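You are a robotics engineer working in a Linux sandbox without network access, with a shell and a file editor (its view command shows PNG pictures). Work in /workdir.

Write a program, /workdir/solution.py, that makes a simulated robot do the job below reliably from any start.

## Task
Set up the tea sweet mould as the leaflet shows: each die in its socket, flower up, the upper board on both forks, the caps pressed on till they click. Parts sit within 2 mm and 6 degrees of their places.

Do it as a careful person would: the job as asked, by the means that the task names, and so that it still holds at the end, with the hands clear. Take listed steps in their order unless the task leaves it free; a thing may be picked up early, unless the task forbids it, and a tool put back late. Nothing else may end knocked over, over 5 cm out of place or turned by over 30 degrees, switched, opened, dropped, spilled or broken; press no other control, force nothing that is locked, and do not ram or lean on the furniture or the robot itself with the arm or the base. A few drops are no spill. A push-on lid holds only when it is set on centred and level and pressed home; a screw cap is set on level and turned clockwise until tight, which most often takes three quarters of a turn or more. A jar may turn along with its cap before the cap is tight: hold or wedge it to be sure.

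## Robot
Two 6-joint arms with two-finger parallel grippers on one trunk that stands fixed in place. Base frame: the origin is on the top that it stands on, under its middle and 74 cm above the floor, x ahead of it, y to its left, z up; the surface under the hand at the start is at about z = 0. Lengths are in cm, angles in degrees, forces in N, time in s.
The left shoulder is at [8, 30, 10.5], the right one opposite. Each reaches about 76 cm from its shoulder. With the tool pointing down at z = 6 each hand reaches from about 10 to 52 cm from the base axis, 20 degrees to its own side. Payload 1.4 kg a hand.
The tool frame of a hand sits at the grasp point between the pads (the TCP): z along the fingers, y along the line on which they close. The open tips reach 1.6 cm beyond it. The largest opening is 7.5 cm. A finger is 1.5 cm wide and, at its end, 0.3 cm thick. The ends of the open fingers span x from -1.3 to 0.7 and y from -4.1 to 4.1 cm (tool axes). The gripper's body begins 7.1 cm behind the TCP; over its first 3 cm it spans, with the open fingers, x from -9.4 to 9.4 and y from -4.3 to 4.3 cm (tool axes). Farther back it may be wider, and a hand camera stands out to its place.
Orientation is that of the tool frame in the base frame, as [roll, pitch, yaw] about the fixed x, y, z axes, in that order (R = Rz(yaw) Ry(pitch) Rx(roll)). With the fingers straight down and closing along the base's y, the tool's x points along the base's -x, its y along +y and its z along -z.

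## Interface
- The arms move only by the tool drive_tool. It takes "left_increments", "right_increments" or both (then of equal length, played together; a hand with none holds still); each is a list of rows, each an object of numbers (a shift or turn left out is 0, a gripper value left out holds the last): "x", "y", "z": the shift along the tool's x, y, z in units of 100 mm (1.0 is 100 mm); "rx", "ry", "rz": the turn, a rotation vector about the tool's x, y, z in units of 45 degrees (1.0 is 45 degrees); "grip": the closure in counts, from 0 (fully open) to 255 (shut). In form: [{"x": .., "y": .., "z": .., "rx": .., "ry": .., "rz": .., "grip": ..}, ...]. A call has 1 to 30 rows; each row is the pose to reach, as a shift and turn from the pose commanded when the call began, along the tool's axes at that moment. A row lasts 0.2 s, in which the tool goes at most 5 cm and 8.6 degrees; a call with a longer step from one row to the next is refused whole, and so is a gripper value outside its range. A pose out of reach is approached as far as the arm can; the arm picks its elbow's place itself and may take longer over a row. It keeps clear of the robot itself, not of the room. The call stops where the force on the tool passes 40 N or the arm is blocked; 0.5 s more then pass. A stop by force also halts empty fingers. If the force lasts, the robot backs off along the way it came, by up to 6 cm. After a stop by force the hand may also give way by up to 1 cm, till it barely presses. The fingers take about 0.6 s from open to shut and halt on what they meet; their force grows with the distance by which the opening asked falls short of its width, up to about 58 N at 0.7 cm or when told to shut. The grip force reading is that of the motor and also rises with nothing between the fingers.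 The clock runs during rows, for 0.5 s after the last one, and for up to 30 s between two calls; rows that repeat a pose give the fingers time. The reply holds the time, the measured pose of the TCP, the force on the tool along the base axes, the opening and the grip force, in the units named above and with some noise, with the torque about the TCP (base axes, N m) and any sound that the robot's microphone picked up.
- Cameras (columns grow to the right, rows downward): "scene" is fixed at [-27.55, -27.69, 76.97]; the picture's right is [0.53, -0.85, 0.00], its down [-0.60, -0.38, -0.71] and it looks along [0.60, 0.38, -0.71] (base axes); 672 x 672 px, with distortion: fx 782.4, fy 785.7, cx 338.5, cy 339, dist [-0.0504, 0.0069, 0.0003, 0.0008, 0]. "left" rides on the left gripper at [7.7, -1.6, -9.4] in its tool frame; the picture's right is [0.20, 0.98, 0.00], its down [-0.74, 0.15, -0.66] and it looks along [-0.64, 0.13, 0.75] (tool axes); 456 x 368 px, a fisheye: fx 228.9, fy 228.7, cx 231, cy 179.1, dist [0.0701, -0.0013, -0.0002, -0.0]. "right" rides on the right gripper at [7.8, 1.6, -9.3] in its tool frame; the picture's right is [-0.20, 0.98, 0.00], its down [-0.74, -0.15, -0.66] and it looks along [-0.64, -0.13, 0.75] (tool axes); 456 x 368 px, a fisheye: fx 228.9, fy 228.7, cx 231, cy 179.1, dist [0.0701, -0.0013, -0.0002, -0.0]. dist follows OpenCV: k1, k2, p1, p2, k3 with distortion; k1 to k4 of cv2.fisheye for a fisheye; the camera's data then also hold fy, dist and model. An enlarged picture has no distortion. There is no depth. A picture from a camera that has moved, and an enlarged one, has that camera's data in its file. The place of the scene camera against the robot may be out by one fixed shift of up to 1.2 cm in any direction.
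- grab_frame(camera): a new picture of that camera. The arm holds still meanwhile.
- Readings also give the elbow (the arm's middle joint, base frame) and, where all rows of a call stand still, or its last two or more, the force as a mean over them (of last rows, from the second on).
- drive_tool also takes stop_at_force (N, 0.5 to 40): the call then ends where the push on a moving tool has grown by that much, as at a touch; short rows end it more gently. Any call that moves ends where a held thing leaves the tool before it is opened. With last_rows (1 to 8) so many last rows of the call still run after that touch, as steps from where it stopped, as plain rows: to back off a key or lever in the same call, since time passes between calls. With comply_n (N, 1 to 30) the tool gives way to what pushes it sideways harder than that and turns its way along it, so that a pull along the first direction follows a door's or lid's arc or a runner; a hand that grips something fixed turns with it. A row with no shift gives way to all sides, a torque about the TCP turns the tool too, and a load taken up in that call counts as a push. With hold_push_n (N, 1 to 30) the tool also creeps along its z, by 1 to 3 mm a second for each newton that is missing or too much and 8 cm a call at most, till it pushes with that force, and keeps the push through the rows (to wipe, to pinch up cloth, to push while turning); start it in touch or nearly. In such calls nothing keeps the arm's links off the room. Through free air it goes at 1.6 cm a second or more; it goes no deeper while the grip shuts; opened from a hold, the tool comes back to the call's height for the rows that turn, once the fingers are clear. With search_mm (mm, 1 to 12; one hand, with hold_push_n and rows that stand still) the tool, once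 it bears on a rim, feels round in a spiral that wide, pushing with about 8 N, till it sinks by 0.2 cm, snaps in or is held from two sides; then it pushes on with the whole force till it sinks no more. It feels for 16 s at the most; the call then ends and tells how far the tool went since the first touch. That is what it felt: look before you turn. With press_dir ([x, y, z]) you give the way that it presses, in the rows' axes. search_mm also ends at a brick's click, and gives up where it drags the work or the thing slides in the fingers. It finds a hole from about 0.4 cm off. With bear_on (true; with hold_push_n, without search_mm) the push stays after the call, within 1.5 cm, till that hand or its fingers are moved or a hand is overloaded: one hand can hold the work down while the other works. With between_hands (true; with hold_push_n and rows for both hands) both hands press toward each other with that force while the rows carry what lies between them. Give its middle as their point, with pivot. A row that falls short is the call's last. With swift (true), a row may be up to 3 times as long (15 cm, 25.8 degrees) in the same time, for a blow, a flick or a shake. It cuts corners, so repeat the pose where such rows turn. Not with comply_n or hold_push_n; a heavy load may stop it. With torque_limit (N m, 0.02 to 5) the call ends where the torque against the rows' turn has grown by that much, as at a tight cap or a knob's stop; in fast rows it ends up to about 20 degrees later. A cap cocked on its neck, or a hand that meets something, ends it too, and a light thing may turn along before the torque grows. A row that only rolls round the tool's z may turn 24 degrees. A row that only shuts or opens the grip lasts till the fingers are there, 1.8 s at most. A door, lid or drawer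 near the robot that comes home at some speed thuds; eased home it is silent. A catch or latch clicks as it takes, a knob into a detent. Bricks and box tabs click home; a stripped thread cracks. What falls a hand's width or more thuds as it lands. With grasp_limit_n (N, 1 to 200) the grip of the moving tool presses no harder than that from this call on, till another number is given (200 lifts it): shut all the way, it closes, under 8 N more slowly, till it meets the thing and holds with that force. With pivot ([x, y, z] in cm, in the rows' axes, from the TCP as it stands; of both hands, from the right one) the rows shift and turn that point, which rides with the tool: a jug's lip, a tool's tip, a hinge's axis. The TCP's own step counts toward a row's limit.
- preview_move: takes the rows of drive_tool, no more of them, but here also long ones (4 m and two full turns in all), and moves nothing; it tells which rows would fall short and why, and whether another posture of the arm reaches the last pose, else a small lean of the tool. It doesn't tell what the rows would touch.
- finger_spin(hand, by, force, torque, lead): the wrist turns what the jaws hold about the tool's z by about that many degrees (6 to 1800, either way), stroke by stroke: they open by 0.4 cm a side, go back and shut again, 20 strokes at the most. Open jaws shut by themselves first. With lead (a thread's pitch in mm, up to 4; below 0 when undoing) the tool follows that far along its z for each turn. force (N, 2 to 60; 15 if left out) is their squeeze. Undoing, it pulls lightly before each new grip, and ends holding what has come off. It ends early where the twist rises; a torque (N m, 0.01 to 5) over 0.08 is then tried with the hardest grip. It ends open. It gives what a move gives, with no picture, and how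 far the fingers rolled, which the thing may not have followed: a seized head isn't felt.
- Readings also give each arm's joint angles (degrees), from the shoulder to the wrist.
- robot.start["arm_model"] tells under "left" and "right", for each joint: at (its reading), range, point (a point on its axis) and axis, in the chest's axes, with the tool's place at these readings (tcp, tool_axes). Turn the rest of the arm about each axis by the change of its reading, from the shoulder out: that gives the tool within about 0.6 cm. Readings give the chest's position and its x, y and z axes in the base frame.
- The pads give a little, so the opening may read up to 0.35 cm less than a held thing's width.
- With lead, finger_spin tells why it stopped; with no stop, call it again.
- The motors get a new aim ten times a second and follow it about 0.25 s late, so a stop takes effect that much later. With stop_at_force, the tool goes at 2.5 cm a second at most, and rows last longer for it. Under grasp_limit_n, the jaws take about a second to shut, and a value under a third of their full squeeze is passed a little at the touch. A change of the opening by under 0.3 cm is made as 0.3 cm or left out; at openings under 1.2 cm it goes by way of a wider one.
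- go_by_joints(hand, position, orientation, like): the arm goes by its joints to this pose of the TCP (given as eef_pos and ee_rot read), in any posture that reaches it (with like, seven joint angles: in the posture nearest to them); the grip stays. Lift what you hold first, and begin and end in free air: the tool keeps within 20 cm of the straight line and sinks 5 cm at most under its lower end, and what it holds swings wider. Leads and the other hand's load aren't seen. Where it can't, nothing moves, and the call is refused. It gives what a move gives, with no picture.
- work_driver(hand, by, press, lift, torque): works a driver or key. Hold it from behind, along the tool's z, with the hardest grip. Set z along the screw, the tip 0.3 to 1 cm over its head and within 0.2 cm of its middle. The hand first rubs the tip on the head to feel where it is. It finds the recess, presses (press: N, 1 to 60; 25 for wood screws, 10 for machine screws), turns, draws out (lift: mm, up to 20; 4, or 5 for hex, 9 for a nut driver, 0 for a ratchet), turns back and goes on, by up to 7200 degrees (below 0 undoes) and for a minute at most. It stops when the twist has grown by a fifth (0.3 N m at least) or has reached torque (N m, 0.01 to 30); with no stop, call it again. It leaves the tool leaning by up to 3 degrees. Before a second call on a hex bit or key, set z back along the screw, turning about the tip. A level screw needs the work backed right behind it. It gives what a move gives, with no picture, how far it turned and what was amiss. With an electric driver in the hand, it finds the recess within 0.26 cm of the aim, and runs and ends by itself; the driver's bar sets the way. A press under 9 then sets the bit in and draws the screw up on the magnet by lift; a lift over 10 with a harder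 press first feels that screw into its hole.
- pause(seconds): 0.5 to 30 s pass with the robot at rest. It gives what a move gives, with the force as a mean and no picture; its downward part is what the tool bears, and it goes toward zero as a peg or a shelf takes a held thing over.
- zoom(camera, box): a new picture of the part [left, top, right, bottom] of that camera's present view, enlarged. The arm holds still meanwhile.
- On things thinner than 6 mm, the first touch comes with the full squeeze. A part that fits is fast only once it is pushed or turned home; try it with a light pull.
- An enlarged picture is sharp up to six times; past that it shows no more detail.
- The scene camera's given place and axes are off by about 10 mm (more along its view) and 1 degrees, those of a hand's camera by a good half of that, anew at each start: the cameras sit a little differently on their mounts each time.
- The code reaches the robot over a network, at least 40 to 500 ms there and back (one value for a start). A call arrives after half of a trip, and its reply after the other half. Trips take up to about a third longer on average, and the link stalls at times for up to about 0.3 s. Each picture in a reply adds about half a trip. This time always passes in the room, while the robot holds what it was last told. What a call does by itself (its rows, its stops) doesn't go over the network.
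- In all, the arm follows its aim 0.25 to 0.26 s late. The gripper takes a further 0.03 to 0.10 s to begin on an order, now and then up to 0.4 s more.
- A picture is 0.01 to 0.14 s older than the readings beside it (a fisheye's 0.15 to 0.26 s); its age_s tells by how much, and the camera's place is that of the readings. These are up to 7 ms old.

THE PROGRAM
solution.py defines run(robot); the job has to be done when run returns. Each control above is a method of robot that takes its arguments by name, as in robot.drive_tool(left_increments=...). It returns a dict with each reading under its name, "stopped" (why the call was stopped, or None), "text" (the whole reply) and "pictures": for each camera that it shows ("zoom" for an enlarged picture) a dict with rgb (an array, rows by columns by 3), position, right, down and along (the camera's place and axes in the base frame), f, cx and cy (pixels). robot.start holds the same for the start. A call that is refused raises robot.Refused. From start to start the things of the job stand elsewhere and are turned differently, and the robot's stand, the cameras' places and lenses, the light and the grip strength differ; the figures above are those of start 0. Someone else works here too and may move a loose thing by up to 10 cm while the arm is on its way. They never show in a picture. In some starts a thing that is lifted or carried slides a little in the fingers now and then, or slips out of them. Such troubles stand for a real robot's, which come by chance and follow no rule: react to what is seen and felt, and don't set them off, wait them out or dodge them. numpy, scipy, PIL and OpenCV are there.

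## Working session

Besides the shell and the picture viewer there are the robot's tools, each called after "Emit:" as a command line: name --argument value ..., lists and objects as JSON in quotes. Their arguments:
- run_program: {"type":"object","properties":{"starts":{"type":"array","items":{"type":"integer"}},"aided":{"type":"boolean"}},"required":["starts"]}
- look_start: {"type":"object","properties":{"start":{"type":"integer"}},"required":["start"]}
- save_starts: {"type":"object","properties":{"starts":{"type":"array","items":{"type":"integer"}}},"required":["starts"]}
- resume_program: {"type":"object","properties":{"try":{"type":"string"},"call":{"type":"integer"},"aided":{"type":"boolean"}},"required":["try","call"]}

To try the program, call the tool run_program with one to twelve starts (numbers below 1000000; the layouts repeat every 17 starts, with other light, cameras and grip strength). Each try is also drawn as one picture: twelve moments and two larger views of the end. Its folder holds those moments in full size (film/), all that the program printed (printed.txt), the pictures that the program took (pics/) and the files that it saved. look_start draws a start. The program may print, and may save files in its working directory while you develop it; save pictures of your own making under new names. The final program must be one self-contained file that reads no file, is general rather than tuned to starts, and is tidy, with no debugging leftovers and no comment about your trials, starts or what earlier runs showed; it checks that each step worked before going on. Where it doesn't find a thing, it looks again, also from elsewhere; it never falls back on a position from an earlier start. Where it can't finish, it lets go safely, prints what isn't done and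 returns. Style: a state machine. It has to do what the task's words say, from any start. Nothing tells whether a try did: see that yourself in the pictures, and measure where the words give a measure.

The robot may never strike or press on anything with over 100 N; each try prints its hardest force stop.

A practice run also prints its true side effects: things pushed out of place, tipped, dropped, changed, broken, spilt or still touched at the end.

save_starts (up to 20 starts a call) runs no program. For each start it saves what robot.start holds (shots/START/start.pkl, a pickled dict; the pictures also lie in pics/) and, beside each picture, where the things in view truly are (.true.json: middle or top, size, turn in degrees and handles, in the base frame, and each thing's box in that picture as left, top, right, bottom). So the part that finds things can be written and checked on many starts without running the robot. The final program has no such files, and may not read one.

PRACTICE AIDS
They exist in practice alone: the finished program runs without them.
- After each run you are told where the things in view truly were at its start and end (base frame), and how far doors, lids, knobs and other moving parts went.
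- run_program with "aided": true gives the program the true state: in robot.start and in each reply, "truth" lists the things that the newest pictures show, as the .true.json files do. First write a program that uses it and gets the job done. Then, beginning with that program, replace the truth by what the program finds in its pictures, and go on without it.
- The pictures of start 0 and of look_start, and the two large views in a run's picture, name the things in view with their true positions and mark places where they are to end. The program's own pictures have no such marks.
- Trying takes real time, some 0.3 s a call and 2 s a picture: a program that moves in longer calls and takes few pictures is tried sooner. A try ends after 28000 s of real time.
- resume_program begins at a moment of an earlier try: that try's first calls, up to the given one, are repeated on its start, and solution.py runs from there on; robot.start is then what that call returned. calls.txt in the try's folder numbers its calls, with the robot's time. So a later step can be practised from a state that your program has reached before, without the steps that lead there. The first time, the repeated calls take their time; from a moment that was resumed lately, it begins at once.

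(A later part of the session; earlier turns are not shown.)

```bash
cd /workdir && ls && wc -l parts/*.py && cat build.sh && cat parts/b_shapes.py
```

```text
build.sh
dev
n
old
parts
pics
runs
s
shots
solution.py
start0
   178 parts/a_kin.py
   352 parts/b_shapes.py
   245 parts/c_vision.py
   142 parts/d_belief.py
   325 parts/e_world.py
   181 parts/f_plan.py
   151 parts/g_arm.py
   101 parts/h_moves.py
   457 parts/i_job.py
  2132 total
#!/bin/bash
# ./build.sh [stop-state] -> dev build with logging;  ./build.sh final -> clean build
cd /workdir
if [ "$1" = final ]; then cat parts/*.py | grep -v '# dev$' > solution.py
else (cat parts/*.py dev/hooks.py; echo "STOP_AT = '$1'") > solution.py; fi
python -c "import solution" && (python -m pyflakes solution.py 2>/dev/null; wc -l solution.py)
# ---------------------------------------------------------------- shapes

BODY, RIM, PAINT, DETAIL, PART = range(5)  # kinds of edges
UP = np.array([0.0, 0.0, 1.0])


def polygon(corners, half_x, half_y=None):
    angles = np.arange(corners) * 2 * math.pi / corners
    return np.c_[half_x * np.cos(angles), (half_y or half_x) * np.sin(angles)]


def rectangle(x0, x1, y0, y1):
    return np.array([(x0, y0), (x1, y0), (x1, y1), (x0, y1)], float)


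def side_normals(outline):
    return unit((np.roll(outline, -1, 0) - outline)[:, ::-1] * [1, -1])


def ring(outline, z, grow=0.0):
    """An anticlockwise outline at height z, its sides moved outward by grow."""
    after = side_normals(outline)
    before = np.roll(after, 1, 0)
    mitre = (after + before) / (1 + (after * before).sum(1, keepdims=True))
    return np.c_[outline + grow * mitre, np.full(len(outline), float(z))]


def prism(outline, z0, z1):
    return np.vstack([ring(outline, z0), ring(outline, z1)])


def convex(points):
    """The faces of the points' convex hull, as rows (normal, offset); inside is negative."""
    faces = ConvexHull(points).equations
    return faces[np.unique(faces.round(4) + 0.0, axis=0, return_index=True)[1]]


def place_solids(solids, T, grow=0.0):
    back = inv(T)
    return [faces @ back - [0, 0, 0, grow] for faces in solids]


def hidden(points, eye, solids):
    """Which of the points the solids hide from the eye. One that holds the eye hides nothing."""
    result = np.zeros(len(points), bool)
    for faces in solids:
        at_eye = (faces[:, :3] @ eye + faces[:, 3])[:, None]
        if at_eye.max() < 0:
            continue
        slope = faces[:, :3] @ (points - eye).T
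        crossing = -at_eye / np.where(slope == 0, 1e-12, slope)
        enter = np.where(slope < 0, crossing, 0).max(0)
        leave = np.where(slope >= 0, crossing, 1).min(0)
        result |= np.maximum(enter, 0) < np.minimum(leave, 1)
    return result


class Body:
    """The room that something takes: convex solids that hide what is behind, and boxes to keep clear of."""

    def __init__(self, *blocks):
        self.solids, self.hulls, self.boxes = [], [], []
        for block in blocks:
            self.add_block(*block)

    def add_solid(self, points):
        self.solids.append(convex(points))
        self.hulls.append(points)

    def add_box(self, x0, x1, y0, y1, z0, z1, rounding=0.0, frame=np.eye(4)):
        low, high = np.array([x0, y0, z0]), np.array([x1, y1, z1])
        self.boxes.append((frame @ pose((low + high) / 2), (high - low) / 2, rounding))

    def add_block(self, x0, x1, y0, y1, z0, z1, rounding=0.0, frame=np.eye(4)):
        self.add_solid(apply(frame, prism(rectangle(x0, x1, y0, y1), z0, z1)))
        self.add_box(x0, x1, y0, y1, z0, z1, rounding, frame)


class Shape(Body):
    """A kind of thing: points along its edges, and how it may lie and be gripped. Its origin is under its middle."""

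    def __init__(self, colour, outline, height, turns=1, spacing=0.14):
        super().__init__()
        self.colour, self.outline, self.height, self.spacing = colour, outline, height, spacing
        self.middle = UP * height / 2
        self.radius = norm(ring(outline, height / 2)).max()
        self.skin = np.vstack([np.linspace(a, b, math.ceil(norm(b - a) / 1.2), endpoint=False)
                               for points in (ring(outline, 0), ring(outline, height))
                               for a, b in zip(points, np.roll(points, -1, 0))])
        self.symmetries = turn('z', np.arange(turns) * 2 * math.pi / turns)
        self.edges = np.zeros((0, 5, 3))  # point, direction, outward, and the normals of both faces
        self.kinds = np.zeros(0, int)
        self.rests = [np.eye(4)]
        self.grasps = []  # tool pose, width, cost

    def add_rest(self, rotation, height):
        """A way to lie on the table, with the middle at this height."""
        self.rests.append(shift(z=height) @ rotation @ pose(-self.middle))

    def add_grasps(self, point, heading, width, tilts, cost=0.0, aside=0.0):
        """Grasps with the pads on both sides of the point, tilted about the line on which they close.

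        They are shifted by aside toward the side from which the hand comes.
        """
        for tilt in np.array(tilts) * DEG:
            lean = np.clip(math.sin(tilt) / 0.6, -1, 1)
            tool = pose(point) @ turn('z', heading) @ shift(-aside * lean) @ turn('y', math.pi - tilt)
            self.grasps.append((tool @ shift(z=-PAD - 0.3 * abs(lean)), width, cost))

    def add_edge(self, a, b, face_a, face_b, kind, outward=None):
        count = max(1, round(norm(b - a) / self.spacing))
        rows = np.empty((count, 5, 3))
        rows[:, 0] = a + (np.arange(count)[:, None] + 0.5) / count * (b - a)
        rows[:, 1:] = unit(b - a), face_a + face_b if outward is None else outward, face_a, face_b
        self.edges = np.vstack([self.edges, rows])
        self.kinds = np.r_[self.kinds, [kind] * count]

    def add_loft(self, rings, kind=BODY, first=0):
        """The edges of a body whose sections are the rings, from the bottom up."""
        bands = [unit(np.cross(np.roll(low, -1, 0) - low, high - low)) for low, high in zip(rings, rings[1:])]
        faces = [np.tile(-UP, (len(rings[0]), 1))] + bands + [np.tile(UP, (len(rings[0]), 1))]
        for level, points in enumerate(rings):
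            for i in range(len(points)):
                if level >= first:
                    self.add_edge(points[i - 1], points[i], faces[level][i - 1], faces[level + 1][i - 1], kind)
                if level:
                    self.add_edge(rings[level - 1][i], points[i], faces[level][i - 1], faces[level][i], kind)

    def add_patch(self, outline, z, kind, grow=0.0):
        """The border of a dark patch or a hole in a top face."""
        points = ring(outline, z, grow)
        for a, b, normal in zip(points, np.roll(points, -1, 0), side_normals(outline)):
            self.add_edge(a, b, UP, UP, kind, np.r_[normal, 0])

    def visible(self, T, blockers=(), backdrop=()):
        """Points, directions, outward normals and kinds of the edges that a camera sees of the shape at T.

        The backdrop is what has the shape's own colour, so that an outline in front of it is faint.
        """
        eye = inv(T)[:3, 3]
        points, along, outward, face_a, face_b = self.edges.transpose(1, 0, 2)
        sight = unit(eye - points)
        front_a, front_b = (face_a * sight).sum(1), (face_b * sight).sum(1)
        fold = (face_a * face_b).sum(1)
        outline = (front_a > 0) != (front_b > 0)
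        inner = (np.minimum(front_a, front_b) > 0.15) & ((fold < 0.3) | (fold > 0.9999))
        chosen = np.flatnonzero(outline | inner)
        chosen = chosen[~hidden(points[chosen], eye, place_solids(self.solids, np.eye(4), -0.03))]
        chosen = chosen[~hidden(apply(T, points[chosen]), np.zeros(3), blockers)]
        across = unit(np.cross(along[chosen], sight[chosen]))
        across *= np.sign((across * outward[chosen]).sum(1, keepdims=True))
        seen = apply(T, points[chosen])
        faint = inner[chosen] | hidden(9 * seen, np.zeros(3), backdrop)
        kinds = np.where(faint & (self.kinds[chosen] == BODY), DETAIL, self.kinds[chosen])
        return seen, along[chosen] @ T[:3, :3].T, across @ T[:3, :3].T, kinds


class Assembly(Shape):
    """A shape with others fixed to it, each given with its pose."""

    def __init__(self, base, parts):
        super().__init__(base.colour, base.outline, base.height, spacing=base.spacing)
        self.parts = [(base, np.eye(4)), *parts]

    def visible(self, T, blockers=(), backdrop=()):
        solids = [place_solids(shape.solids, T @ place, -0.03) for shape, place in self.parts]
        found = []
        for i, (shape, place) in enumerate(self.parts):
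            others = [(self.parts[j][0].colour, solid) for j in range(len(solids)) if j != i for solid in solids[j]]
            *edges, kinds = shape.visible(T @ place, [*(solid for _, solid in others), *blockers],
                                          [solid for colour, solid in others if colour == shape.colour])
            found.append((*edges, np.where((kinds == BODY) & (shape.colour != self.colour), PART, kinds)))
        return tuple(np.concatenate(column) for column in zip(*found))


OPEN, SHUT = 7.5, 1.0
PAD = 0.55  # the middle of what the fingertips hold lies this far beyond the TCP
DIE_HEIGHT = 4.0
BOARD_TOP = 3.6
SOCKET_FLOOR = 2.6
FORK_HEIGHT = 1.6
FORK_X = 15.85
UPPER_HEIGHT = 2.4
UPPER_Z = BOARD_TOP + FORK_HEIGHT
CAP_Z = UPPER_Z + UPPER_HEIGHT
CAP_HEIGHT = 2.1
POST_X = 14.3
POST_TOP = 8.65

# outline, place along the board, turns that leave it the same, petals, half sizes of the flower
DIES = {
    'round': (polygon(16, 1.6), -9.6, 16, 16, (1.3, 1.3)),
    'square': (rectangle(-1.3, 1.3, -1.3, 1.3), -4.8, 4, 4, (1.05, 1.05)),
    'oval': (polygon(12, 1.2, 1.9), 0.0, 2, 10, (0.9, 1.47)),
    'hexagonal': (polygon(6, 1.7), 4.8, 6, 6, (1.18, 1.18)),
    'diamond': (polygon(4, 1.5, 2.0), 9.6, 2, 4, (1.11, 1.48)),
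}


def die_shape(kind):
    outline, _, turns, petals, size = DIES[kind]
    shape = Shape('yellow', outline, DIE_HEIGHT, turns)
    rings = [ring(outline, 0, -0.1), ring(outline, 0.1), ring(outline, DIE_HEIGHT - 0.1),
             ring(outline, DIE_HEIGHT, -0.1)]
    shape.add_loft(rings)
    shape.add_solid(np.vstack(rings))
    x, y = outline.max(0)
    shape.add_box(-x, x, -y, y, 0, DIE_HEIGHT, 0 if kind == 'square' else 1.1)
    half = min(0.305, 0.48 * math.tan(math.pi / petals))
    petal = np.array([(0.21, 0), (0.57, -half), (1, 0), (0.57, half)])
    for i in range(petals):
        shape.add_patch(petal @ turn('z', 2 * math.pi * i / petals)[:2, :2].T * size, DIE_HEIGHT, PAINT)
    normals = side_normals(outline)
    depths = (normals * outline).sum(1)
    for normal, depth in list(zip(normals, depths))[:len(outline) // turns]:
        heading = math.atan2(normal[1], normal[0])
        if depth > depths.min() + 0.01:
            continue
        shape.add_rest(turn('y', 90 * DEG) @ turn('z', -heading), depth)
        ways = [(heading + 90 * DEG, 2 * depth, 0.0)]
        if kind in ('oval', 'hexagonal'):
            ways.append((heading, np.ptp(outline @ (-normal[1], normal[0])), 1.0 if kind == 'oval' else 4.0))
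        for way, width, cost in ways:
            for z, extra in ((2.7, 0.0), (1.4, 1.0)):
                shape.add_grasps(UP * z, way, width, range(-180, 180, 5), cost + extra)
                shape.add_grasps(UP * z, way, width, np.r_[-150:-29:10, 30:151:10], cost + extra + 1.5, 0.55)
    shape.add_rest(turn('y', math.pi), DIE_HEIGHT / 2)
    return shape


def fork_shape():
    outline = np.array([(3.1, -1.7), (3.1, 1.7), (-3.1, 1.7), (-3.1, 0.65), (-0.95, 0.65),
                        (-0.95, -0.65), (-3.1, -0.65), (-3.1, -1.7)])
    shape = Shape('yellow', outline, FORK_HEIGHT)
    shape.add_loft([ring(outline, 0.04), ring(outline, FORK_HEIGHT - 0.04)])
    for box in ((-0.95, 3.1, -1.7, 1.7), (-3.1, 3.1, 0.65, 1.7), (-3.1, 3.1, -1.7, -0.65)):
        shape.add_solid(prism(rectangle(*box), 0.04, FORK_HEIGHT - 0.04))
    shape.add_box(-3.1, 3.1, -1.7, 1.7, 0, FORK_HEIGHT)
    for heading in (0, math.pi):
        shape.add_grasps((0.9, 0, FORK_HEIGHT), heading, 3.4, range(-40, 55, 5))
        for prong in (-1.15, 1.15):
            shape.add_grasps((0, prong, FORK_HEIGHT), heading + 90 * DEG, 6.2, range(-40, 55, 5), 3.0)
    return shape


def cap_shape():
    profile = ((1.24, 0), (1.3, 0.06), (1.3, 1.7), (1.1, 1.9), (0.6, 2.05), (0.1, CAP_HEIGHT))
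    shape = Shape('red', polygon(12, 1.3), CAP_HEIGHT, 24)
    shape.add_loft([ring(polygon(32, r), z) for r, z in profile])
    shape.add_solid(np.vstack([ring(polygon(16, r), z) for r, z in profile]))
    shape.add_box(-1.3, 1.3, -1.3, 1.3, 0, CAP_HEIGHT, 1.3)
    shape.add_rest(turn('y', 90 * DEG), 1.3)
    shape.add_rest(turn('y', math.pi), CAP_HEIGHT / 2)
    shape.add_grasps(UP * 1.2, 0, 2.6, range(-120, 125, 5))
    shape.add_grasps(UP * 0.85, 0, 2.6, range(125, 240, 5))
    return shape


def upper_shape():
    outline = rectangle(-16, 16, -2.8, 2.8)
    shape = Shape('wood', outline, UPPER_HEIGHT, spacing=0.2)
    shape.add_loft([ring(outline, 0), ring(outline, UPPER_HEIGHT)])
    shape.add_block(-16, 16, -2.8, 2.8, 0, UPPER_HEIGHT)
    for hole, x, *_ in DIES.values():
        shape.add_patch(hole + (x, 0), UPPER_HEIGHT, RIM, 0.08)
    for x in (-POST_X, POST_X):
        shape.add_patch(polygon(10, 0.7) + (x, 0), UPPER_HEIGHT, RIM)
    for x in range(-8, 9, 2):
        for heading in (0, math.pi):
            shape.add_grasps((x, 0, 1.3), heading, 5.6, range(-25, 45, 5), (x / 5) ** 2)
    return shape


def lower_shape():
    outline = rectangle(-17.8, 17.8, -3.6, 3.6)
    shape = Shape('wood', outline, BOARD_TOP, spacing=0.2)
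    shape.add_loft([ring(outline, 0), ring(outline, BOARD_TOP)])
    shape.add_solid(prism(outline, 0, BOARD_TOP - 0.05))
    shape.add_box(-17.8, 17.8, -3.6, 3.6, 0, BOARD_TOP)
    for hole, x, *_ in DIES.values():
        shape.add_patch(hole + (x, 0), BOARD_TOP, RIM, 0.17)
    profile = ((0.6, BOARD_TOP), (0.6, 7.35), (0.47, 7.5), (0.4, 7.51), (0.4, 8.4), (0.25, POST_TOP))
    for end in (-1, 1):
        x = end * POST_X
        post = [ring(polygon(16, r) + (x, 0), z) for r, z in profile]
        shape.add_loft(post, DETAIL, first=1)
        shape.add_solid(np.vstack(post[:2])[::2])
        shape.add_solid(np.vstack(post[3:])[::2])
        shape.add_box(x - 0.6, x + 0.6, -0.6, 0.6, 0, POST_TOP, 0.6)
        for side in (-1, 1):
            rail = rectangle(-2, 2, -0.41, 0.41) + (end * 15.35, side * 2.16)
            rings = [ring(rail, BOARD_TOP), ring(rail, BOARD_TOP + 0.25), ring(rail, BOARD_TOP + 0.4, -0.15)]
            shape.add_loft(rings, DETAIL)
            shape.add_solid(np.vstack(rings))
    return shape


def leaflet_shape():
    shape = Shape('white', rectangle(-21, 21, -9.65, 9.65), 26.5, spacing=0.5)
    sheet = rectangle(-21, 21, 0, 29.7)
    front = shift(y=-9.65) @ turn('x', 63 * DEG)
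    shape.add_loft([apply(front, ring(sheet, z)) for z in (-0.1, 0)])
    shape.add_solid(np.vstack([ring(shape.outline, 0), apply(front, ring(sheet, 0))]))
    shape.add_box(-21.5, 21.5, 0, 30.5, -4, 0.4, frame=front)
    shape.add_box(-21.5, 21.5, 0, 10, 0, 19)
    return shape


SHAPES = {kind: die_shape(kind) for kind in DIES}
SHAPES.update(fork=fork_shape(), cap=cap_shape(), upper=upper_shape(), lower=lower_shape(), leaflet=leaflet_shape())

# sections of a finger: z, from x, to x, from y, to y
FINGER = ((-3.84, -4.91, 0.77, 0.21, 1.56), (-1.61, -2.79, 0.75, 0.02, 0.66), (1.18, -0.6, 0.61, 0.0, 0.26))
FINGER_ROOM = ((-6.8, -9.3, 0.8, 0, 2.3), (-4.9, -9.3, 0.8, 0, 2.3), (-3.7, -5.3, 0.8, 0, 1.7),
               (-1.5, -3.1, 0.8, 0, 0.75), (1.5, -0.5, 0.7, 0, 0.3))


def finger_rings(sections, gap):
    """For each finger, its sections at this opening."""
    return [[ring(rectangle(x0, x1, *sorted((side * (gap / 2 + y0), side * (gap / 2 + y1)))), z)
             for z, x0, x1, y0, y1 in sections] for side in (-1, 1)]


def fingers_shape(gap):
    shape = Shape('black', rectangle(-4, 1, -4, 4), 1)
    for rings in finger_rings(FINGER, gap):
        shape.add_loft(rings, first=2)
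    return shape


@functools.cache
def gripper_body(gap):
    body = Body((-9.3, 0.3, -4.3, 4.3, -8.6, -6.5), (-7.3, -1.5, -2.9, 2.9, -19, -8.6, 2.9),
                (-1.5, 9.8, -3.4, 3.4, -13.5, -10.9))
    body.add_box(-9.3, 0.8, -gap / 2 - 2.3, gap / 2 + 2.3, -6.8, 1.6)
    for rings in finger_rings(FINGER_ROOM, gap):
        for pair in zip(rings, rings[1:]):
            body.add_solid(np.vstack(pair))
    return body


BRASS_AND_LABEL = Body((-2.8, 2.8, -3.7, -3.5, 0.3, 3.3),
                       *((x - 0.6, x + 0.6, -0.6, 0.6, BOARD_TOP, POST_TOP) for x in (-POST_X, POST_X)))
LINKS = (Body((-3.5, 3.5, -4, 4, -3.5, 30)), Body((-9.5, -2.5, -4, 4, -2, 28)), Body((-9.3, 3, -3.5, 3.5, -3, 10.7)))
LEAFLET_ROOM = Body((28, 95, -60, 60, 0, 27))  # where the leaflet may stand
BEHIND_LEAFLET = Body((-200, 200, 16, 100, 0, 150))  # the table ends there, so the arms keep out
ARM_FOOT = Body((-3.6, 3.6, -10, 10, 0, 2), (-4.5, 4.5, -4.5, 4.5, 0, 14, 4.5))
FOOT_ROOM = Body((-3.6, 3.6, -10.8, 10.8, 0, 5.4))  # the robot keeps its hands out of this
MAST = Body((-5, 5, -5, 5, 0, 6.5, 5), (-18.5, -13.5, -2.5, 2.5, 54, 68), (-16, -8, -7, 7, 63, 73))
MAST.add_block(-2.3, 2.3, -2.3, 2.3, 0, 53, 2.3, shift(z=5) @ turn('y', -17 * DEG))
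```

```bash
cd /workdir && cat parts/f_plan.py && cat dev/ed.py
```

```text
# ---------------------------------------------------------------- planning

HOVER = 4.5  # the hand comes down on a thing, and leaves it, over this height
ROOMY = 2.2  # clearance that is enough on the way


def box_distance(points, half, rounding):
    x, y, z = np.moveaxis(abs(points) - half + (rounding, rounding, 0), -1, 0)
    side = np.hypot(np.maximum(x, 0), np.maximum(y, 0)) + np.minimum(np.maximum(x, y), 0) - rounding
    return np.hypot(np.maximum(side, 0), np.maximum(z, 0)) + np.minimum(np.maximum(side, z), 0)


def finger_balls():
    """Balls (x, y, z, radius) that stand for the shut fingers but their very ends, with a margin."""
    levels, *sides = np.array(FINGER_ROOM).T
    balls = []
    for z in (1.0, 0.3, -0.5, -1.5, -2.6, -3.7, -5.2):
        x0, x1, _, thick = (np.interp(z, levels, side) for side in sides)
        for x in np.linspace(x0 + thick / 2, x1 - thick / 2, math.ceil((x1 - x0) / (0.5 + thick * 0.7)) + 1):
            balls += [(x, y, z, thick / 2 + 0.07 * (1 - z)) for y in (-thick / 2, thick / 2)]
    return np.array(balls)


FINGER_BALLS = finger_balls()
HAND_BALLS = np.array([(x, y, -7.8, 2.2) for x in (-8, -4.5, -1) for y in (-2.8, 0, 2.8)]
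                      + [(-4.4, 0, z, 3.9) for z in (-11, -14.5, -18)]
                      + [(1.5, 0, -12, 2.0), (4.5, -0.5, -11.5, 2.4), (8.1, -1.6, -10.7, 2.4)])  # the left hand's
LINK_BALLS = (np.array([(0, 0, 15, 5.0), (0, 0, 21, 5.5), (0, 0, 27, 6.0)]),
              np.array([(-6, 0, z, 5.2) for z in (2, 8, 14, 19, 24.5)]),
              np.array([(-6.2, 0, 7.2, 5.0), (-3.5, 0, 2, 5.0)]))


def joint_room(hand, q):
    """The least angle that is left to a joint's limit, or to the stretched arm; below 0 if out of reach."""
    low, high = joint_limits(hand)
    low[2] = 30 * DEG
    low[0], high[0] = max(low[0], -135 * DEG), min(high[0], 135 * DEG)
    return np.nan_to_num(np.minimum(q - low, high - q).min(-1), nan=-1)


def box_set_distance(points, boxes):
    """From each point to the nearest of the boxes, up to 11."""
    result = np.full(points.shape[:-1], 11.0)
    x, y, z = np.moveaxis(points, -1, 0).astype(np.float32)
    for T, half, rounding in boxes:
        reach = abs(T[:3, :3]) @ half + 11
        near = (z < T[2, 3] + reach[2]) & (abs(x - T[0, 3]) < reach[0]) & (abs(y - T[1, 3]) < reach[1])
        result[near] = np.minimum(result[near], box_distance(apply(inv(T), points[near]), half, rounding))
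    return result


def place_boxes(body, T, margin=0.0):
    return [(T @ frame, half + margin, rounding + margin) for frame, half, rounding in body.boxes]


class Space:
    """The room in which one arm moves, or in which it is to work on a thing while the other arm is parked."""

    def __init__(self, world, hand, work=None):
        self.belief, self.hand, self.gap, self.random = world.belief, hand, world.gap[hand], world.random
        self.failures = [q for side, q in work.failures if side == hand] if work else []
        self.caution = max(1 - 0.12 * work.impasses, 0.7) if work else 1  # scales the room left round the hand
        other = OTHER[hand]
        bodies = world.robot_bodies({other: parked(other) if work else self.belief.readings[other]})
        if world.laden(other):  # that hand is yet to come down
            bodies += [(body, shift(z=-HOVER) @ T) for body, T in bodies]
        bodies += [(FOOT_ROOM, pose(arm_base(side))) for side in HANDS]
        self.robot_boxes = [box for body, T in bodies for box in place_boxes(body, T)]
        if world.leaflet.known:
            self.boxes = place_boxes(BEHIND_LEAFLET, levelled(world.pose(world.leaflet)))
        else:
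            self.boxes = place_boxes(LEAFLET_ROOM, np.eye(4))
        self.load = np.zeros((0, 4))
        for thing in world.things:
            if thing is work or not thing.known:
                continue
            if world.holder(thing) == hand:
                self.load = np.pad(apply(self.belief.pose(thing.name, hand), thing.shape.skin), ((0, 0), (0, 1)))
            else:
                doubt = math.sqrt(self.belief.doubt(thing.name, hand).diagonal()[:3].max())
                margin = 0 if work else np.clip(1.5 * doubt - 0.8, 0, 3)
                self.boxes += place_boxes(thing.shape, world.pose(thing), margin)

    def _clearances(self, q, gaps):
        """For each row of joint readings, how clear the arm and its load are of the things, and of the robot."""
        links = self.belief.links(self.hand, q)
        balls = np.vstack([FINGER_BALLS, HAND_BALLS * (1, SIDE[self.hand], 1, self.caution), self.load])
        points = apply(links[-1], balls[:, :3])
        opening = links[-1][:, :3, 1] * np.reshape(gaps, (-1, 1)) / 2
        points[:, :len(FINGER_BALLS)] += np.sign(FINGER_BALLS[:, 1:2]) * opening[:, None]
        frame, half, _ = LINKS[0].boxes[0]
        upper_arm = (box_distance(apply(inv(links[0] @ frame), points), half, 1.5) - balls[:, 3]).min(1)
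        points = np.hstack([points] + [apply(T, link[:, :3]) for T, link in zip(links, LINK_BALLS)])
        radii = np.vstack([balls, *LINK_BALLS])[:, 3]
        return ((np.minimum(box_set_distance(points, self.boxes), points[..., 2]) - radii).min(1),
                np.minimum((box_set_distance(points, self.robot_boxes) - radii).min(1), upper_arm))

    def clearance(self, q):
        return np.minimum(*self._clearances(q, self.gap))

    def effort(self, tools, gaps, lifts, lenient=False):
        """How awkward each tool pose is to reach, along with the poses shifted from it by the lifts."""
        stages = [self.belief.joints(self.hand, pose(lift) @ tools) for lift in [np.zeros(3), *lifts]]
        room = np.min([joint_room(self.hand, q) for q in stages], 0)
        tilt = np.arccos(np.clip(-tools[:, 2, 2], -1, 1))
        good = (room > (0 if lenient else 4 * DEG)) & (tilt < 65 * DEG) & (abs(tools[:, 2, 1]) < 0.55)
        clear = np.full((2, len(tools)), 11.0)
        for q in (stages[0], stages[-1]):
            for chunk in np.array_split(np.flatnonzero(good), good.sum() // 2000 + 1):
                clear[:, chunk] = np.minimum(clear[:, chunk], self._clearances(q[chunk], gaps[chunk]))
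            good &= clear.min(0) > (-0.15 if lenient else 0.15)
        cost = (tilt / (30 * DEG)) ** 2 + 8 * abs(tools[:, 2, 1]) + 3 * ramp(room, 18 * DEG, 4 * DEG) ** 2 \
            + 4 * ramp(clear[0], 0.75, 0.15) ** 2 + 5 * ramp(clear[1], 3.0, 0.5) \
            + 0.1 * stages[0][:, 5] ** 2 + ramp(stages[0][:, 2], 80 * DEG, 30 * DEG)
        for q in self.failures:
            cost += 3 * ramp(norm(stages[0] - q), 45 * DEG, 10 * DEG)
        return np.where(good, cost, np.inf)

    def route(self, goal):
        """Joint readings to pass on the way to the goal, or None."""
        ends = np.array([self.belief.readings[self.hand], goal])
        scale = np.array([40, 40, 35, 25, 18, 10])  # roughly how far each joint moves the hand
        snug = np.minimum(self.clearance(ends), ROOMY) - 0.15
        care = 1.0

        def free(q):
            needed = (snug + 0.1 * care ** 2 * norm((q[:, None] - ends) * scale)).min(1)
            return self.clearance(q) > np.minimum(needed, care * ROOMY)

        def passable(a, b):
            return free(np.linspace(a, b, int(norm((b - a) * scale) / 0.7) + 2)).all()

        if passable(*ends):
            return ends
        random = self.random
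        for count, care in ((300, 1.0), (900, 1.0), (900, 0.6)):
            share = np.clip(random.uniform(-0.5, 1.5, (count, 3)), 0, 1)[:, [0, 1, 1, 1, 2, 2]]
            share[::2] = share[::2, :1]
            detours = (random.normal(size=(count, 6)) - (0, 1, 0.5, 0, 0, 0)) * random.uniform(1, 4, (count, 1)) ** 2
            nodes = ends[0] + share * (ends[1] - ends[0]) + detours / scale
            raised = random.uniform((-40, 35, 10, -10), (20, 130, 85, 10), (count // 10, 4)) * DEG
            nodes[:4 * len(raised), 1:5] = np.tile(raised, (4, 1))
            nodes = nodes[joint_room(self.hand, nodes) > 2 * DEG]
            nodes = np.vstack([ends, nodes[free(nodes)]])
            lengths = norm((nodes[:, None] - nodes) * scale) ** 1.1 + 3
            checked = {}
            for _ in range(count // 2):
                total, before = dijkstra(lengths, indices=1, return_predecessors=True)
                if np.isinf(total[0]):
                    break
                path = [0]
                while path[-1] != 1:
                    path.append(before[path[-1]])
                for a, b in zip(path, path[1:]):
                    if (a, b) not in checked:
                        checked[a, b] = passable(nodes[a], nodes[b])
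                    if not checked[a, b]:
                        lengths[a, b] = lengths[b, a] = np.inf
                        lengths[max(a, b)] += 0.5
                if all(checked[step] for step in zip(path, path[1:])):
                    return nodes[path]
        return None

    def viewpoints(self, points, solids, distance, slope):
        """Joint readings, the best first, at which the camera sees the points from about this distance and slope."""
        low, high = joint_limits(self.hand)
        target = points.mean(0)
        q = self.random.uniform(low, high, (40000, 6)) * (0.35, 0.7, 1, 1, 0.6, 0.95)
        q[:, 0] += math.atan2(*(target - arm_base(self.hand))[1::-1])
        q = q[(joint_room(self.hand, q) > 5 * DEG) & (abs(q[:, 1:4].sum(1) - 160 * DEG) < 50 * DEG)]
        cameras = self.belief.links(self.hand, q)[-1] @ self.belief.value[self.hand + ' camera']
        sight = target - cameras[:, :3, 3]
        aim = (cameras[:, :3, :3] @ unit((0, -0.4, 1)) * unit(sight)).sum(1)
        cost = 40 * (1 - aim) + abs(norm(sight) - distance) / 6 + 3 * abs(np.arcsin(-unit(sight)[:, 2]) - slope) \
            + 0.3 * norm(q - self.belief.readings[self.hand])
        best = np.argsort(cost)[:250]
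        best = best[(self.clearance(q[best]) > ROOMY + 1.5) & (aim[best] > 0.9)][:40]
        shown = np.array([1 - hidden(points, eye, solids).mean() for eye in cameras[best, :3, 3]])
        return q[best[np.argsort(cost[best] - 8 * shown)]]


def sub(p,a,b):
    import glob
    p=glob.glob('/workdir/parts/'+p+'*')[0]; s=open(p).read(); assert s.count(a)>=1,('missing',a); open(p,'w').write(s.replace(a,b))
def between(p,a,b,new):
    import glob
    p=glob.glob('/workdir/parts/'+p+'*')[0]; s=open(p).read(); i=s.index(a); j=s.index(b,i+1) if b else len(s); open(p,'w').write(s[:i]+new+s[j:])
```

```bash
cd /workdir && cat parts/i_job.py
```

```text
# ---------------------------------------------------------------- the job

MOST_SETBACKS = 14


class Job:
    """The state machine. Each state is a method that does one step, checks it and returns the next state."""

    def __init__(self, robot):
        self.world = World(robot)
        self.belief, self.lower = self.world.belief, self.world.lower
        self.arms = {hand: Arm(self.world, hand) for hand in HANDS}
        self.move = None
        self.setbacks = 0
        self.after_setback = self.prepare
        self.checked_step = STEPS['fork']  # the mould is inspected before any step of the leaflet after this one

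    def run(self):
        state = self.prepare
        while state:
            note('STATE', state.__name__)  # dev
            try:
                state = state()
            except (Setback, self.world.robot.Refused, np.linalg.LinAlgError) as trouble:
                note('SETBACK', trouble)  # dev
                self.setbacks += 1
                if self.setbacks == MOST_SETBACKS:
                    print(f'Giving up: {trouble}.')
                state = {3: self.abandon, 4: None}.get(self.setbacks - MOST_SETBACKS, self.recover)
        for seat in self.open_seats():
            print(f'Not done: the {seat.name} is not in its place.')

    # states

    def prepare(self):
        """Swings the arms out of the way and finds where their cameras sit."""
        for hand, arm in self.arms.items():
            raised = arm.q - np.array([0, 14, 0, 0, 0, 0]) * DEG
            aside = parked(hand) - np.array([10 * SIDE[hand] * (self.setbacks % 5), 0, 0, 0, 0, 0]) * DEG
            arm.follow([arm.q, raised, np.r_[arm.q[0], aside[1:]], aside], 3.8)
            arm.anchor()
            arm.grip(4.0)
            if not self.world.see_fingers(hand):
                raise Setback(f'the {hand} fingers don\'t show')
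            arm.grip(OPEN)
        self.after_setback = self.survey
        return self.survey

    def survey(self):
        """Finds all things, and lets both hands see the lower board from far and near."""
        self.find([self.world.leaflet, self.lower])
        board = apply(self.world.pose(self.lower), self.lower.shape.skin)
        for hand in HANDS:
            for distance, slope in ((38, 50), (24, 70)):
                self.look_from(hand, board, distance, slope, self.lower)
                self.world.scan(self.world.grab(hand))
        self.find(self.world.things)
        self.after_setback = self.choose
        return self.choose

    def inspect(self):
        """Looks at both halves of the mould, to see whether it and all that is on it still sit in their places."""
        world = self.world
        self.find(world.things)
        covered = DIES if world.upper.seat else ()
        for end in (-1, 1):
            points = apply(world.pose(self.lower), np.linspace((end * 2, 0, 10), (end * 19, 0, 10), 6))
            view = world.grab(self.look_at(points, 22, 60))
            view.enlarged = world.enlarge(view, apply(inv(self.belief.pose(view.frame)), points - 6 * UP))
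            if not world.track(self.lower, view):
                self.lose(self.lower)
                raise Setback('the lower board has moved')
            for thing in world.things:
                if self.on_mould(thing) and thing.kind not in covered and end * self.on_board(thing)[0, 3] > -1:
                    self.judge(thing, world.track(thing, view, closely=thing is not world.upper))
        self.checked_step = max(self.step(), STEPS['fork'])
        return self.choose

    def choose(self):
        """Picks the next move: first for what lies loose on the mould, then the easiest of the leaflet's step."""
        world, step = self.world, self.step()
        self.move = None
        if step > self.checked_step:
            return self.inspect
        if not self.open_seats() or any(thing.clicked for thing in world.things) and step < STEPS['cap']:
            return self.finish
        self.find(world.things)
        wanted = [thing for thing in world.loose() if STEPS.get(thing.kind) == step]
        strays = [thing for thing in world.things if self.on_mould(thing)
                  and (not thing.seat or thing is world.upper and step < STEPS['upper'])]

        def plan(thing, regrasp=False):
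            seats = [seat for seat in SEATS if seat.kind == thing.kind and seat in self.open_seats() + [thing.seat]]
            return plan_move(world, thing, seats, thing in wanted, regrasp)

        for things in (strays, wanted):
            for move in sorted(map(plan, things), key=lambda move: move.cost):
                move = move if move.cost < REGRASP_COST + 4 else plan(move.thing, regrasp=True)
                note('PLAN', move.thing.name, move.hand, move.cost, getattr(move.target, 'name', 'table'), 180 - tilt_of(self.world.pose(move.thing) @ move.grasp) / DEG)  # dev
                if np.isfinite(move.cost):
                    self.move = move
                    return self.approach
                move.thing.impasses += 1
        self.lose(wanted[0])
        raise Setback(f'the {wanted[0].name} can\'t be reached')

    def approach(self):
        """Brings the open fingers over the thing, looks whether all is still as planned, and comes down."""
        world, arm, thing = self.world, self.arm, self.move.thing
        planned = world.pose(thing)
        self.make_way(arm.hand)
        arm.grip(self.move.width + PICK_SPARE)
        arm.travel(self.belief.joints(arm.hand, self.over_thing(HOVER)))
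        view = world.grab(arm.hand)
        thing.known = bool(world.track(thing, view, closely=True))
        world.puzzles = []
        world.scan(view, planned[:3, 3])
        if not thing.known or world.travelled(thing, planned) > 2:
            world.puzzles.append(planned[:3, 3])
            raise Setback(f'the {thing.name} is not where it was')
        arm.glide(self.over_thing(HOVER - 1))
        arm.learn()
        if not world.track(thing, world.grab(arm.hand), closely=True):
            self.lose(thing)
            raise Setback(f'the {thing.name} is not where it was')
        tools = self.over_thing(0)[None]
        if np.isinf(Space(world, arm.hand, thing).effort(tools, np.array([world.gap[arm.hand]]), [], True)[0]):
            raise Setback(f'there is no room to grip the {thing.name}')
        thing.may_have_fallen = True
        arm.glide(tools[0])
        return self.take

    def take(self):
        """Grips the thing, lifts it and sees how it sits in the fingers."""
        world, arm, thing, width = self.world, self.arm, self.move.thing, self.move.width
        if world.track(thing, world.grab(arm.hand)) is False:
            self.lose(thing)
            raise Setback(f'the {thing.name} is not between the fingers')
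        for leeway in (0.13, 0.16, 0.2, 0.3, 0.4):
            note('grasp error', tw(inv(self.over_thing(0)) @ arm.tool))  # dev
            miss = norm(self.over_thing(0)[:3, 3] - arm.tool[:3, 3])
            if miss < leeway:
                break
            if miss < 0.6:
                arm.learn()
            arm.glide(self.over_thing(0))
        else:
            raise Setback(f'the fingers don\'t get round the {thing.name}')
        arm.grip(width + 0.6, width, width - 0.6, 0)
        note('gap', world.gap[arm.hand], width)  # dev
        if abs(world.gap[arm.hand] - width) > 0.6:
            self.lose(thing)
            raise Setback(f'the fingers missed the {thing.name}')
        thing.seat = None
        self.belief.attach(thing.name, arm.hand, spread(0.2, 3, pose(thing.shape.middle)))
        arm.lift(HOVER)
        arm.learn()
        if not world.track(thing, world.grab(arm.hand), closely=True):
            raise Setback(f'the {thing.name} doesn\'t show in the fingers')
        note('in hand', tw(self.belief.pose(thing.name, arm.hand) @ self.move.grasp))  # dev
        return self.carry if isinstance(self.move.target, Seat) else self.set_down

    def carry(self):
        """Takes the thing over its seat."""
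        arm, thing, seat = self.arm, self.move.thing, self.move.target
        board = self.world.pose(self.lower)
        lifts = seat.lifts(board)
        goal = self.easiest(board @ seat.place @ thing.shape.symmetries, lifts)
        arm.travel(self.belief.joints(arm.hand, pose(lifts[-1]) @ goal @ self.belief.pose(arm.hand, thing.name)), 2.8)
        arm.learn()
        if thing is self.world.upper:  # it hides the mould from the hand that holds it
            self.call_witnesses()
        self.watch()
        return self.insert

    def insert(self):
        """Lines the thing up by sight and lowers it in stages. If it sticks, more cameras watch the next attempt."""
        seat = self.move.target
        for attempt in range(4):
            if attempt:
                self.arm.lift(max(seat.way[1, 2] - self.heights().min(), 0.5))
                self.call_witnesses()
                self.watch()
            if self.align(seat.way[1]) and all(map(self.sink, seat.way[2:])):
                return self.press if seat.kind == 'cap' else self.release
        raise Setback(f'the {seat.name} doesn\'t go in')

    def press(self):
        """Presses the cap straight down, harder and harder, until it clicks."""
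        arm, thing = self.arm, self.move.thing
        for force in (14, 20, 26, 31, 35):
            if not arm.clicked:
                arm.push(self.world.pose(thing)[:3, 3], np.outer((0.6, 0.7, 0.8, 0.9, 1, 1, 1, 0.7, 0.4), -force * UP))
                note('PRESSED', force, arm.clicked)  # dev
        if not arm.clicked:
            raise Setback(f'the {self.move.target.name} doesn\'t click')
        thing.clicked = True
        return self.release

    def release(self):
        """Lets go, and sees whether the thing stays in its place."""
        thing, seat = self.move.thing, self.move.target
        self.let_go(self.lower.name)
        self.judge(thing, self.watch())
        if thing.seat is not seat:
            raise Setback(f'the {seat.name} is not in its place')
        return self.choose

    def set_down(self):
        """Puts the thing on the table and finds it there anew."""
        world, arm, thing = self.world, self.arm, self.move.thing
        goal = self.easiest(self.move.target @ thing.shape.symmetries, [HOVER * UP])
        self.make_way(arm.hand)
        arm.travel(self.belief.joints(arm.hand, shift(z=HOVER) @ goal @ self.belief.pose(arm.hand, thing.name)), 2.8)
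        world.track(thing, world.grab(arm.hand), closely=True)
        for height in (0.8, -0.2):
            arm.learn()
            arm.glide(shift(z=height) @ goal @ self.belief.pose(arm.hand, thing.name), 0.7)
        self.let_go(None)
        self.lose(thing)
        world.scan(world.grab(arm.hand), goal[:3, 3])
        return self.choose if self.setbacks < MOST_SETBACKS else self.finish

    def recover(self):
        """Frees the hand after a setback. What it still holds goes back on the table."""
        if self.move:
            world, arm, thing = self.world, self.arm, self.move.thing
            thing.failures.append((arm.hand, arm.q))
            world.read(world.robot.pause(seconds=1.5))
            held = world.holder(thing)
            if held or arm.adrift or self.on_mould(thing):
                self.checked_step = 0
            if held and world.gap[arm.hand] < SHUT:
                self.lose(thing)
            elif held and not (thing.kind == 'cap' and arm.clicked):
                self.rise()
                spots = np.reshape(table_spots(world, thing), (-1, 1, 4, 4))
                self.move.target = self.easiest((spots @ thing.shape.symmetries).reshape(-1, 4, 4), [HOVER * UP])
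                return self.set_down
            elif held:
                thing.clicked = True
                self.let_go(self.lower.name)
            arm.grip(world.gap[arm.hand] + 0.6)
            move, self.move = self.move, None
            self.rise(self.arms[move.hand])
            arm.grip(OPEN)
        return self.after_setback if self.setbacks < MOST_SETBACKS else self.finish

    def abandon(self):
        """The last resort: lowers what the hand still holds until it rests on something, and lets go."""
        if self.move and self.world.holder(self.move.thing):
            arm, before = self.arm, math.inf
            while before - arm.tool[2, 3] > 0.4:
                before = arm.tool[2, 3]
                arm.glide(shift(z=-0.8) @ arm.tool)
            self.let_go(None)
        return self.finish

    def finish(self):
        """Takes both hands clear."""
        self.make_way(None)

    # what the states share

    @property
    def arm(self):
        return self.arms[self.move.hand]

    def open_seats(self):
        return [seat for seat in SEATS if all(thing.seat is not seat for thing in self.world.things)]

    def step(self):
        return min((STEPS[seat.kind] for seat in self.open_seats()), default=math.inf)

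    def on_board(self, thing):
        return self.belief.pose(thing.name, self.lower.name)

    def on_mould(self, thing):
        if not thing.known or thing.kind not in STEPS:
            return False
        points = apply(self.on_board(thing), thing.shape.skin)
        return ((abs(points[:, :2]) < self.lower.shape.outline.max(0) - 0.3).all(1) & (points[:, 2] > BOARD_TOP)).any()

    def judge(self, thing, seen):
        """Notes in which seat, if any, a thing sits that has just been looked for."""
        if seen is False and not thing.clicked:
            self.lose(thing)
            return
        T = self.on_board(thing)
        seat = min((seat for seat in SEATS if seat.kind == thing.kind), key=lambda seat: seat.misfit(T))
        note('JUDGED', seat.name, seen, seat.misfit(T), tw(seat.misplacement(T)))  # dev
        sits = thing.clicked if thing.kind == 'cap' else seat.misfit(T) < (1.4 if thing.seat else 1)
        thing.seat = seat if sits else None
        if sits:
            along = 0.25 if thing.kind == 'fork' else 0.05
            play = np.array([along, 0.05, 0.01, 0.001, 0.001, 0.06 / thing.shape.radius])
            off = seat.misplacement(T)
            turned = inv(seat.place @ off) @ T
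            self.belief.set(thing.name, seat.place @ from_twist(np.clip(twist(off), -play, play)) @ turned,
                            spread(play[:3], play[3:] / DEG), self.lower.name)

    def lose(self, thing):
        """Forgets where a thing is. The search for it begins where it was."""
        self.world.puzzles = [self.world.pose(thing)[:3, 3]]
        thing.known, thing.seat = False, None

    def make_way(self, hand):
        """Parks the empty hands other than this one."""
        for other in HANDS:
            if other != hand and not self.world.laden(other):
                self.arms[other].travel(parked(other))

    def rise(self, arm=None):
        arm = arm or self.arm
        for _ in range(2):
            if Space(self.world, arm.hand).clearance(arm.q[None])[0] < 1.5 or arm.tool[2, 3] < 7:
                arm.lift(3)

    def look_from(self, hand, points, distance, slope, thing=None):
        self.make_way(hand)
        space = Space(self.world, hand)
        blockers = self.world.blockers(None, thing, [OTHER[hand]])
        for q in space.viewpoints(points, blockers, distance, slope * DEG)[:3]:
            path = space.route(q)
            if path is not None:
                self.arms[hand].cross(path)
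                return True
        return False

    def look_at(self, points, distance, slope):
        """Brings the nearer hand's camera to the points, else the other's, and tells which."""
        for hand in HANDS[::1 if points[:, 1].mean() > 0 else -1]:
            if self.look_from(hand, points, distance, slope):
                break
        return hand

    def find(self, things):
        """Looks until these things are known: where something odd showed, from afar, and where no look has reached."""
        world = self.world
        spots, unseen = world.puzzles[:2] + [None], world.table_grid()
        for _ in range(30):
            world.puzzles = []
            if all(thing.known for thing in things):
                return
            if not len(unseen):
                unseen = world.table_grid()
                for thing in things:
                    thing.may_have_fallen |= not thing.known
            company = (norm(unseen[:, None] - unseen) < NEAR).sum(1)
            spot = spots.pop(0) if spots else unseen[np.argmax(company / norm(unseen - (30, 0, 30)) ** 2)]
            if spot is None:
                self.make_way(None)
                view = world.grab('scene')
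            else:
                view = world.grab(self.look_at(np.r_[spot[:2], 2][None], 28, world.random.uniform(50, 75)))
                unseen = unseen[norm(unseen - spot) > 9]
            world.scan(view)
            unseen = world.unseen(view, unseen)
            if spot is None:
                spots = world.puzzles[:4] + spots
        raise Setback('not everything is to be found')

    def over_thing(self, height):
        """The tool's pose at this height over the planned grasp."""
        tool = self.world.pose(self.move.thing) @ self.move.grasp
        return pose(height * unit(UP - tool[:3, 1] * tool[2, 1])) @ tool

    def easiest(self, poses, lifts):
        """Of these poses of the held thing, the one that the hand reaches best."""
        hand, thing = self.move.hand, self.move.thing
        gaps = np.full(len(poses), self.move.width + 0.5)
        effort = Space(self.world, hand, thing).effort(poses @ self.belief.pose(hand, thing.name), gaps, lifts, True)
        if not np.isfinite(effort).any():
            raise Setback(f'the {thing.name} sits badly in the fingers')
        return poses[effort.argmin()]

    def let_go(self, support):
        """Opens the fingers a little and takes the hand up."""
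        arm, thing = self.arm, self.move.thing
        gap = self.world.gap[arm.hand]
        arm.ease()
        self.belief.attach(thing.name, support, spread(0.1, 3 / thing.shape.radius))
        arm.grip(gap + 0.2, gap + RELEASE_SPARE, gap + RELEASE_SPARE)
        arm.lift(3, 0.8)

    def call_witnesses(self):
        """Lets the scene camera and the other hand watch the thing go in as well."""
        move, world, other = self.move, self.world, OTHER[self.move.hand]
        ends = np.array([world.pose(move.thing), world.pose(self.lower) @ move.target.place])
        points = np.vstack(apply(ends, move.thing.shape.skin[::3]))
        move.cameras = [move.hand, 'scene']
        if self.look_from(other, points, 22, world.random.uniform(30, 45), move.thing):
            move.cameras.insert(1, other)

    def watch(self):
        """Looks at the mould and at the thing in work, and tells whether that shows."""
        world, thing, seen = self.world, self.move.thing, []
        points = np.vstack([thing.shape.middle + 4.2 * np.r_[np.eye(3), -np.eye(3)], thing.shape.skin])
        self.belief.loosen(thing.name, spread(0.02, 1 / thing.shape.radius))
        for view in map(world.grab, self.move.cameras):
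            view.enlarged = world.enlarge(view, apply(self.belief.pose(thing.name, view.frame), points))
            if world.track(self.lower, view) is False:
                raise Setback('the lower board is not where it was')
            seen.append(world.track(thing, view))
        return any(seen) or seen[0]

    def heights(self):
        """Of the foot of the thing in work over its seat, all round."""
        return self.move.target.foot_shifts(self.on_board(self.move.thing))[:, 2]

    def tool_for(self, offset):
        """The tool's pose that holds the thing at this shift from its seat."""
        seat = self.move.target
        place = self.world.pose(self.lower) @ seat.place
        return place @ pose(offset) @ inv(place @ seat.misplacement(self.on_board(self.move.thing))) @ self.arm.tool

    def align(self, offset):
        """Brings the thing through free air to this shift from its seat, by sight. Gives False if it is hindered."""
        def error():
            return norm((self.move.target.foot_shifts(self.on_board(self.move.thing)) - offset) * (1, 1, 0.3)).max()

        board = self.world.pose(self.lower)
        for look in range(4):
            for _ in range(3):
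                self.arm.glide(self.tool_for(offset), 0.7)
                note('  nudge', error(), tw(inv(pose(offset)) @ self.move.target.misplacement(self.on_board(self.move.thing))))  # dev
                if self.heights().mean() > offset[2] + 0.8:
                    return False
                self.arm.learn()
                if error() < 0.09:
                    break
            self.watch()
            note('align', error(), tw(inv(pose(offset)) @ self.move.target.misplacement(self.on_board(self.move.thing))))  # dev
            if self.world.travelled(self.lower, board) > 1:
                return False
            if error() < 0.12 + 0.03 * look:
                break
        return True

    def sink(self, offset):
        """Lowers the thing to this shift from its seat. Where it catches, a light circling push helps it on."""
        arm = self.arm
        arm.glide(self.tool_for(offset), 0.45)
        self.watch()
        note('INSERTED' if offset[2] < 0 else 'sunk', self.move.target.name, tw(self.move.target.misplacement(self.on_board(self.move.thing))))  # dev
        if self.heights().max() > offset[2] + 0.5 and not arm.clicked:
            time = np.linspace(0, 1, 25)
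            circle = np.minimum(6 * np.minimum(time, 1 - time), 1) * np.exp(6j * math.pi * time)
            arm.push(self.world.pose(self.move.thing)[:3, 3], np.c_[2.2 * circle.real, 2.2 * circle.imag, -4 - 3 * time],
                     np.outer(30 * np.sin(4 * math.pi * time), UP))
            self.watch()
            note('WIGGLED', self.move.target.name, tw(self.move.target.misplacement(self.on_board(self.move.thing))))  # dev
        return self.heights().max() < offset[2] + 0.58 or arm.clicked


def run(robot):
    Job(robot).run()
```

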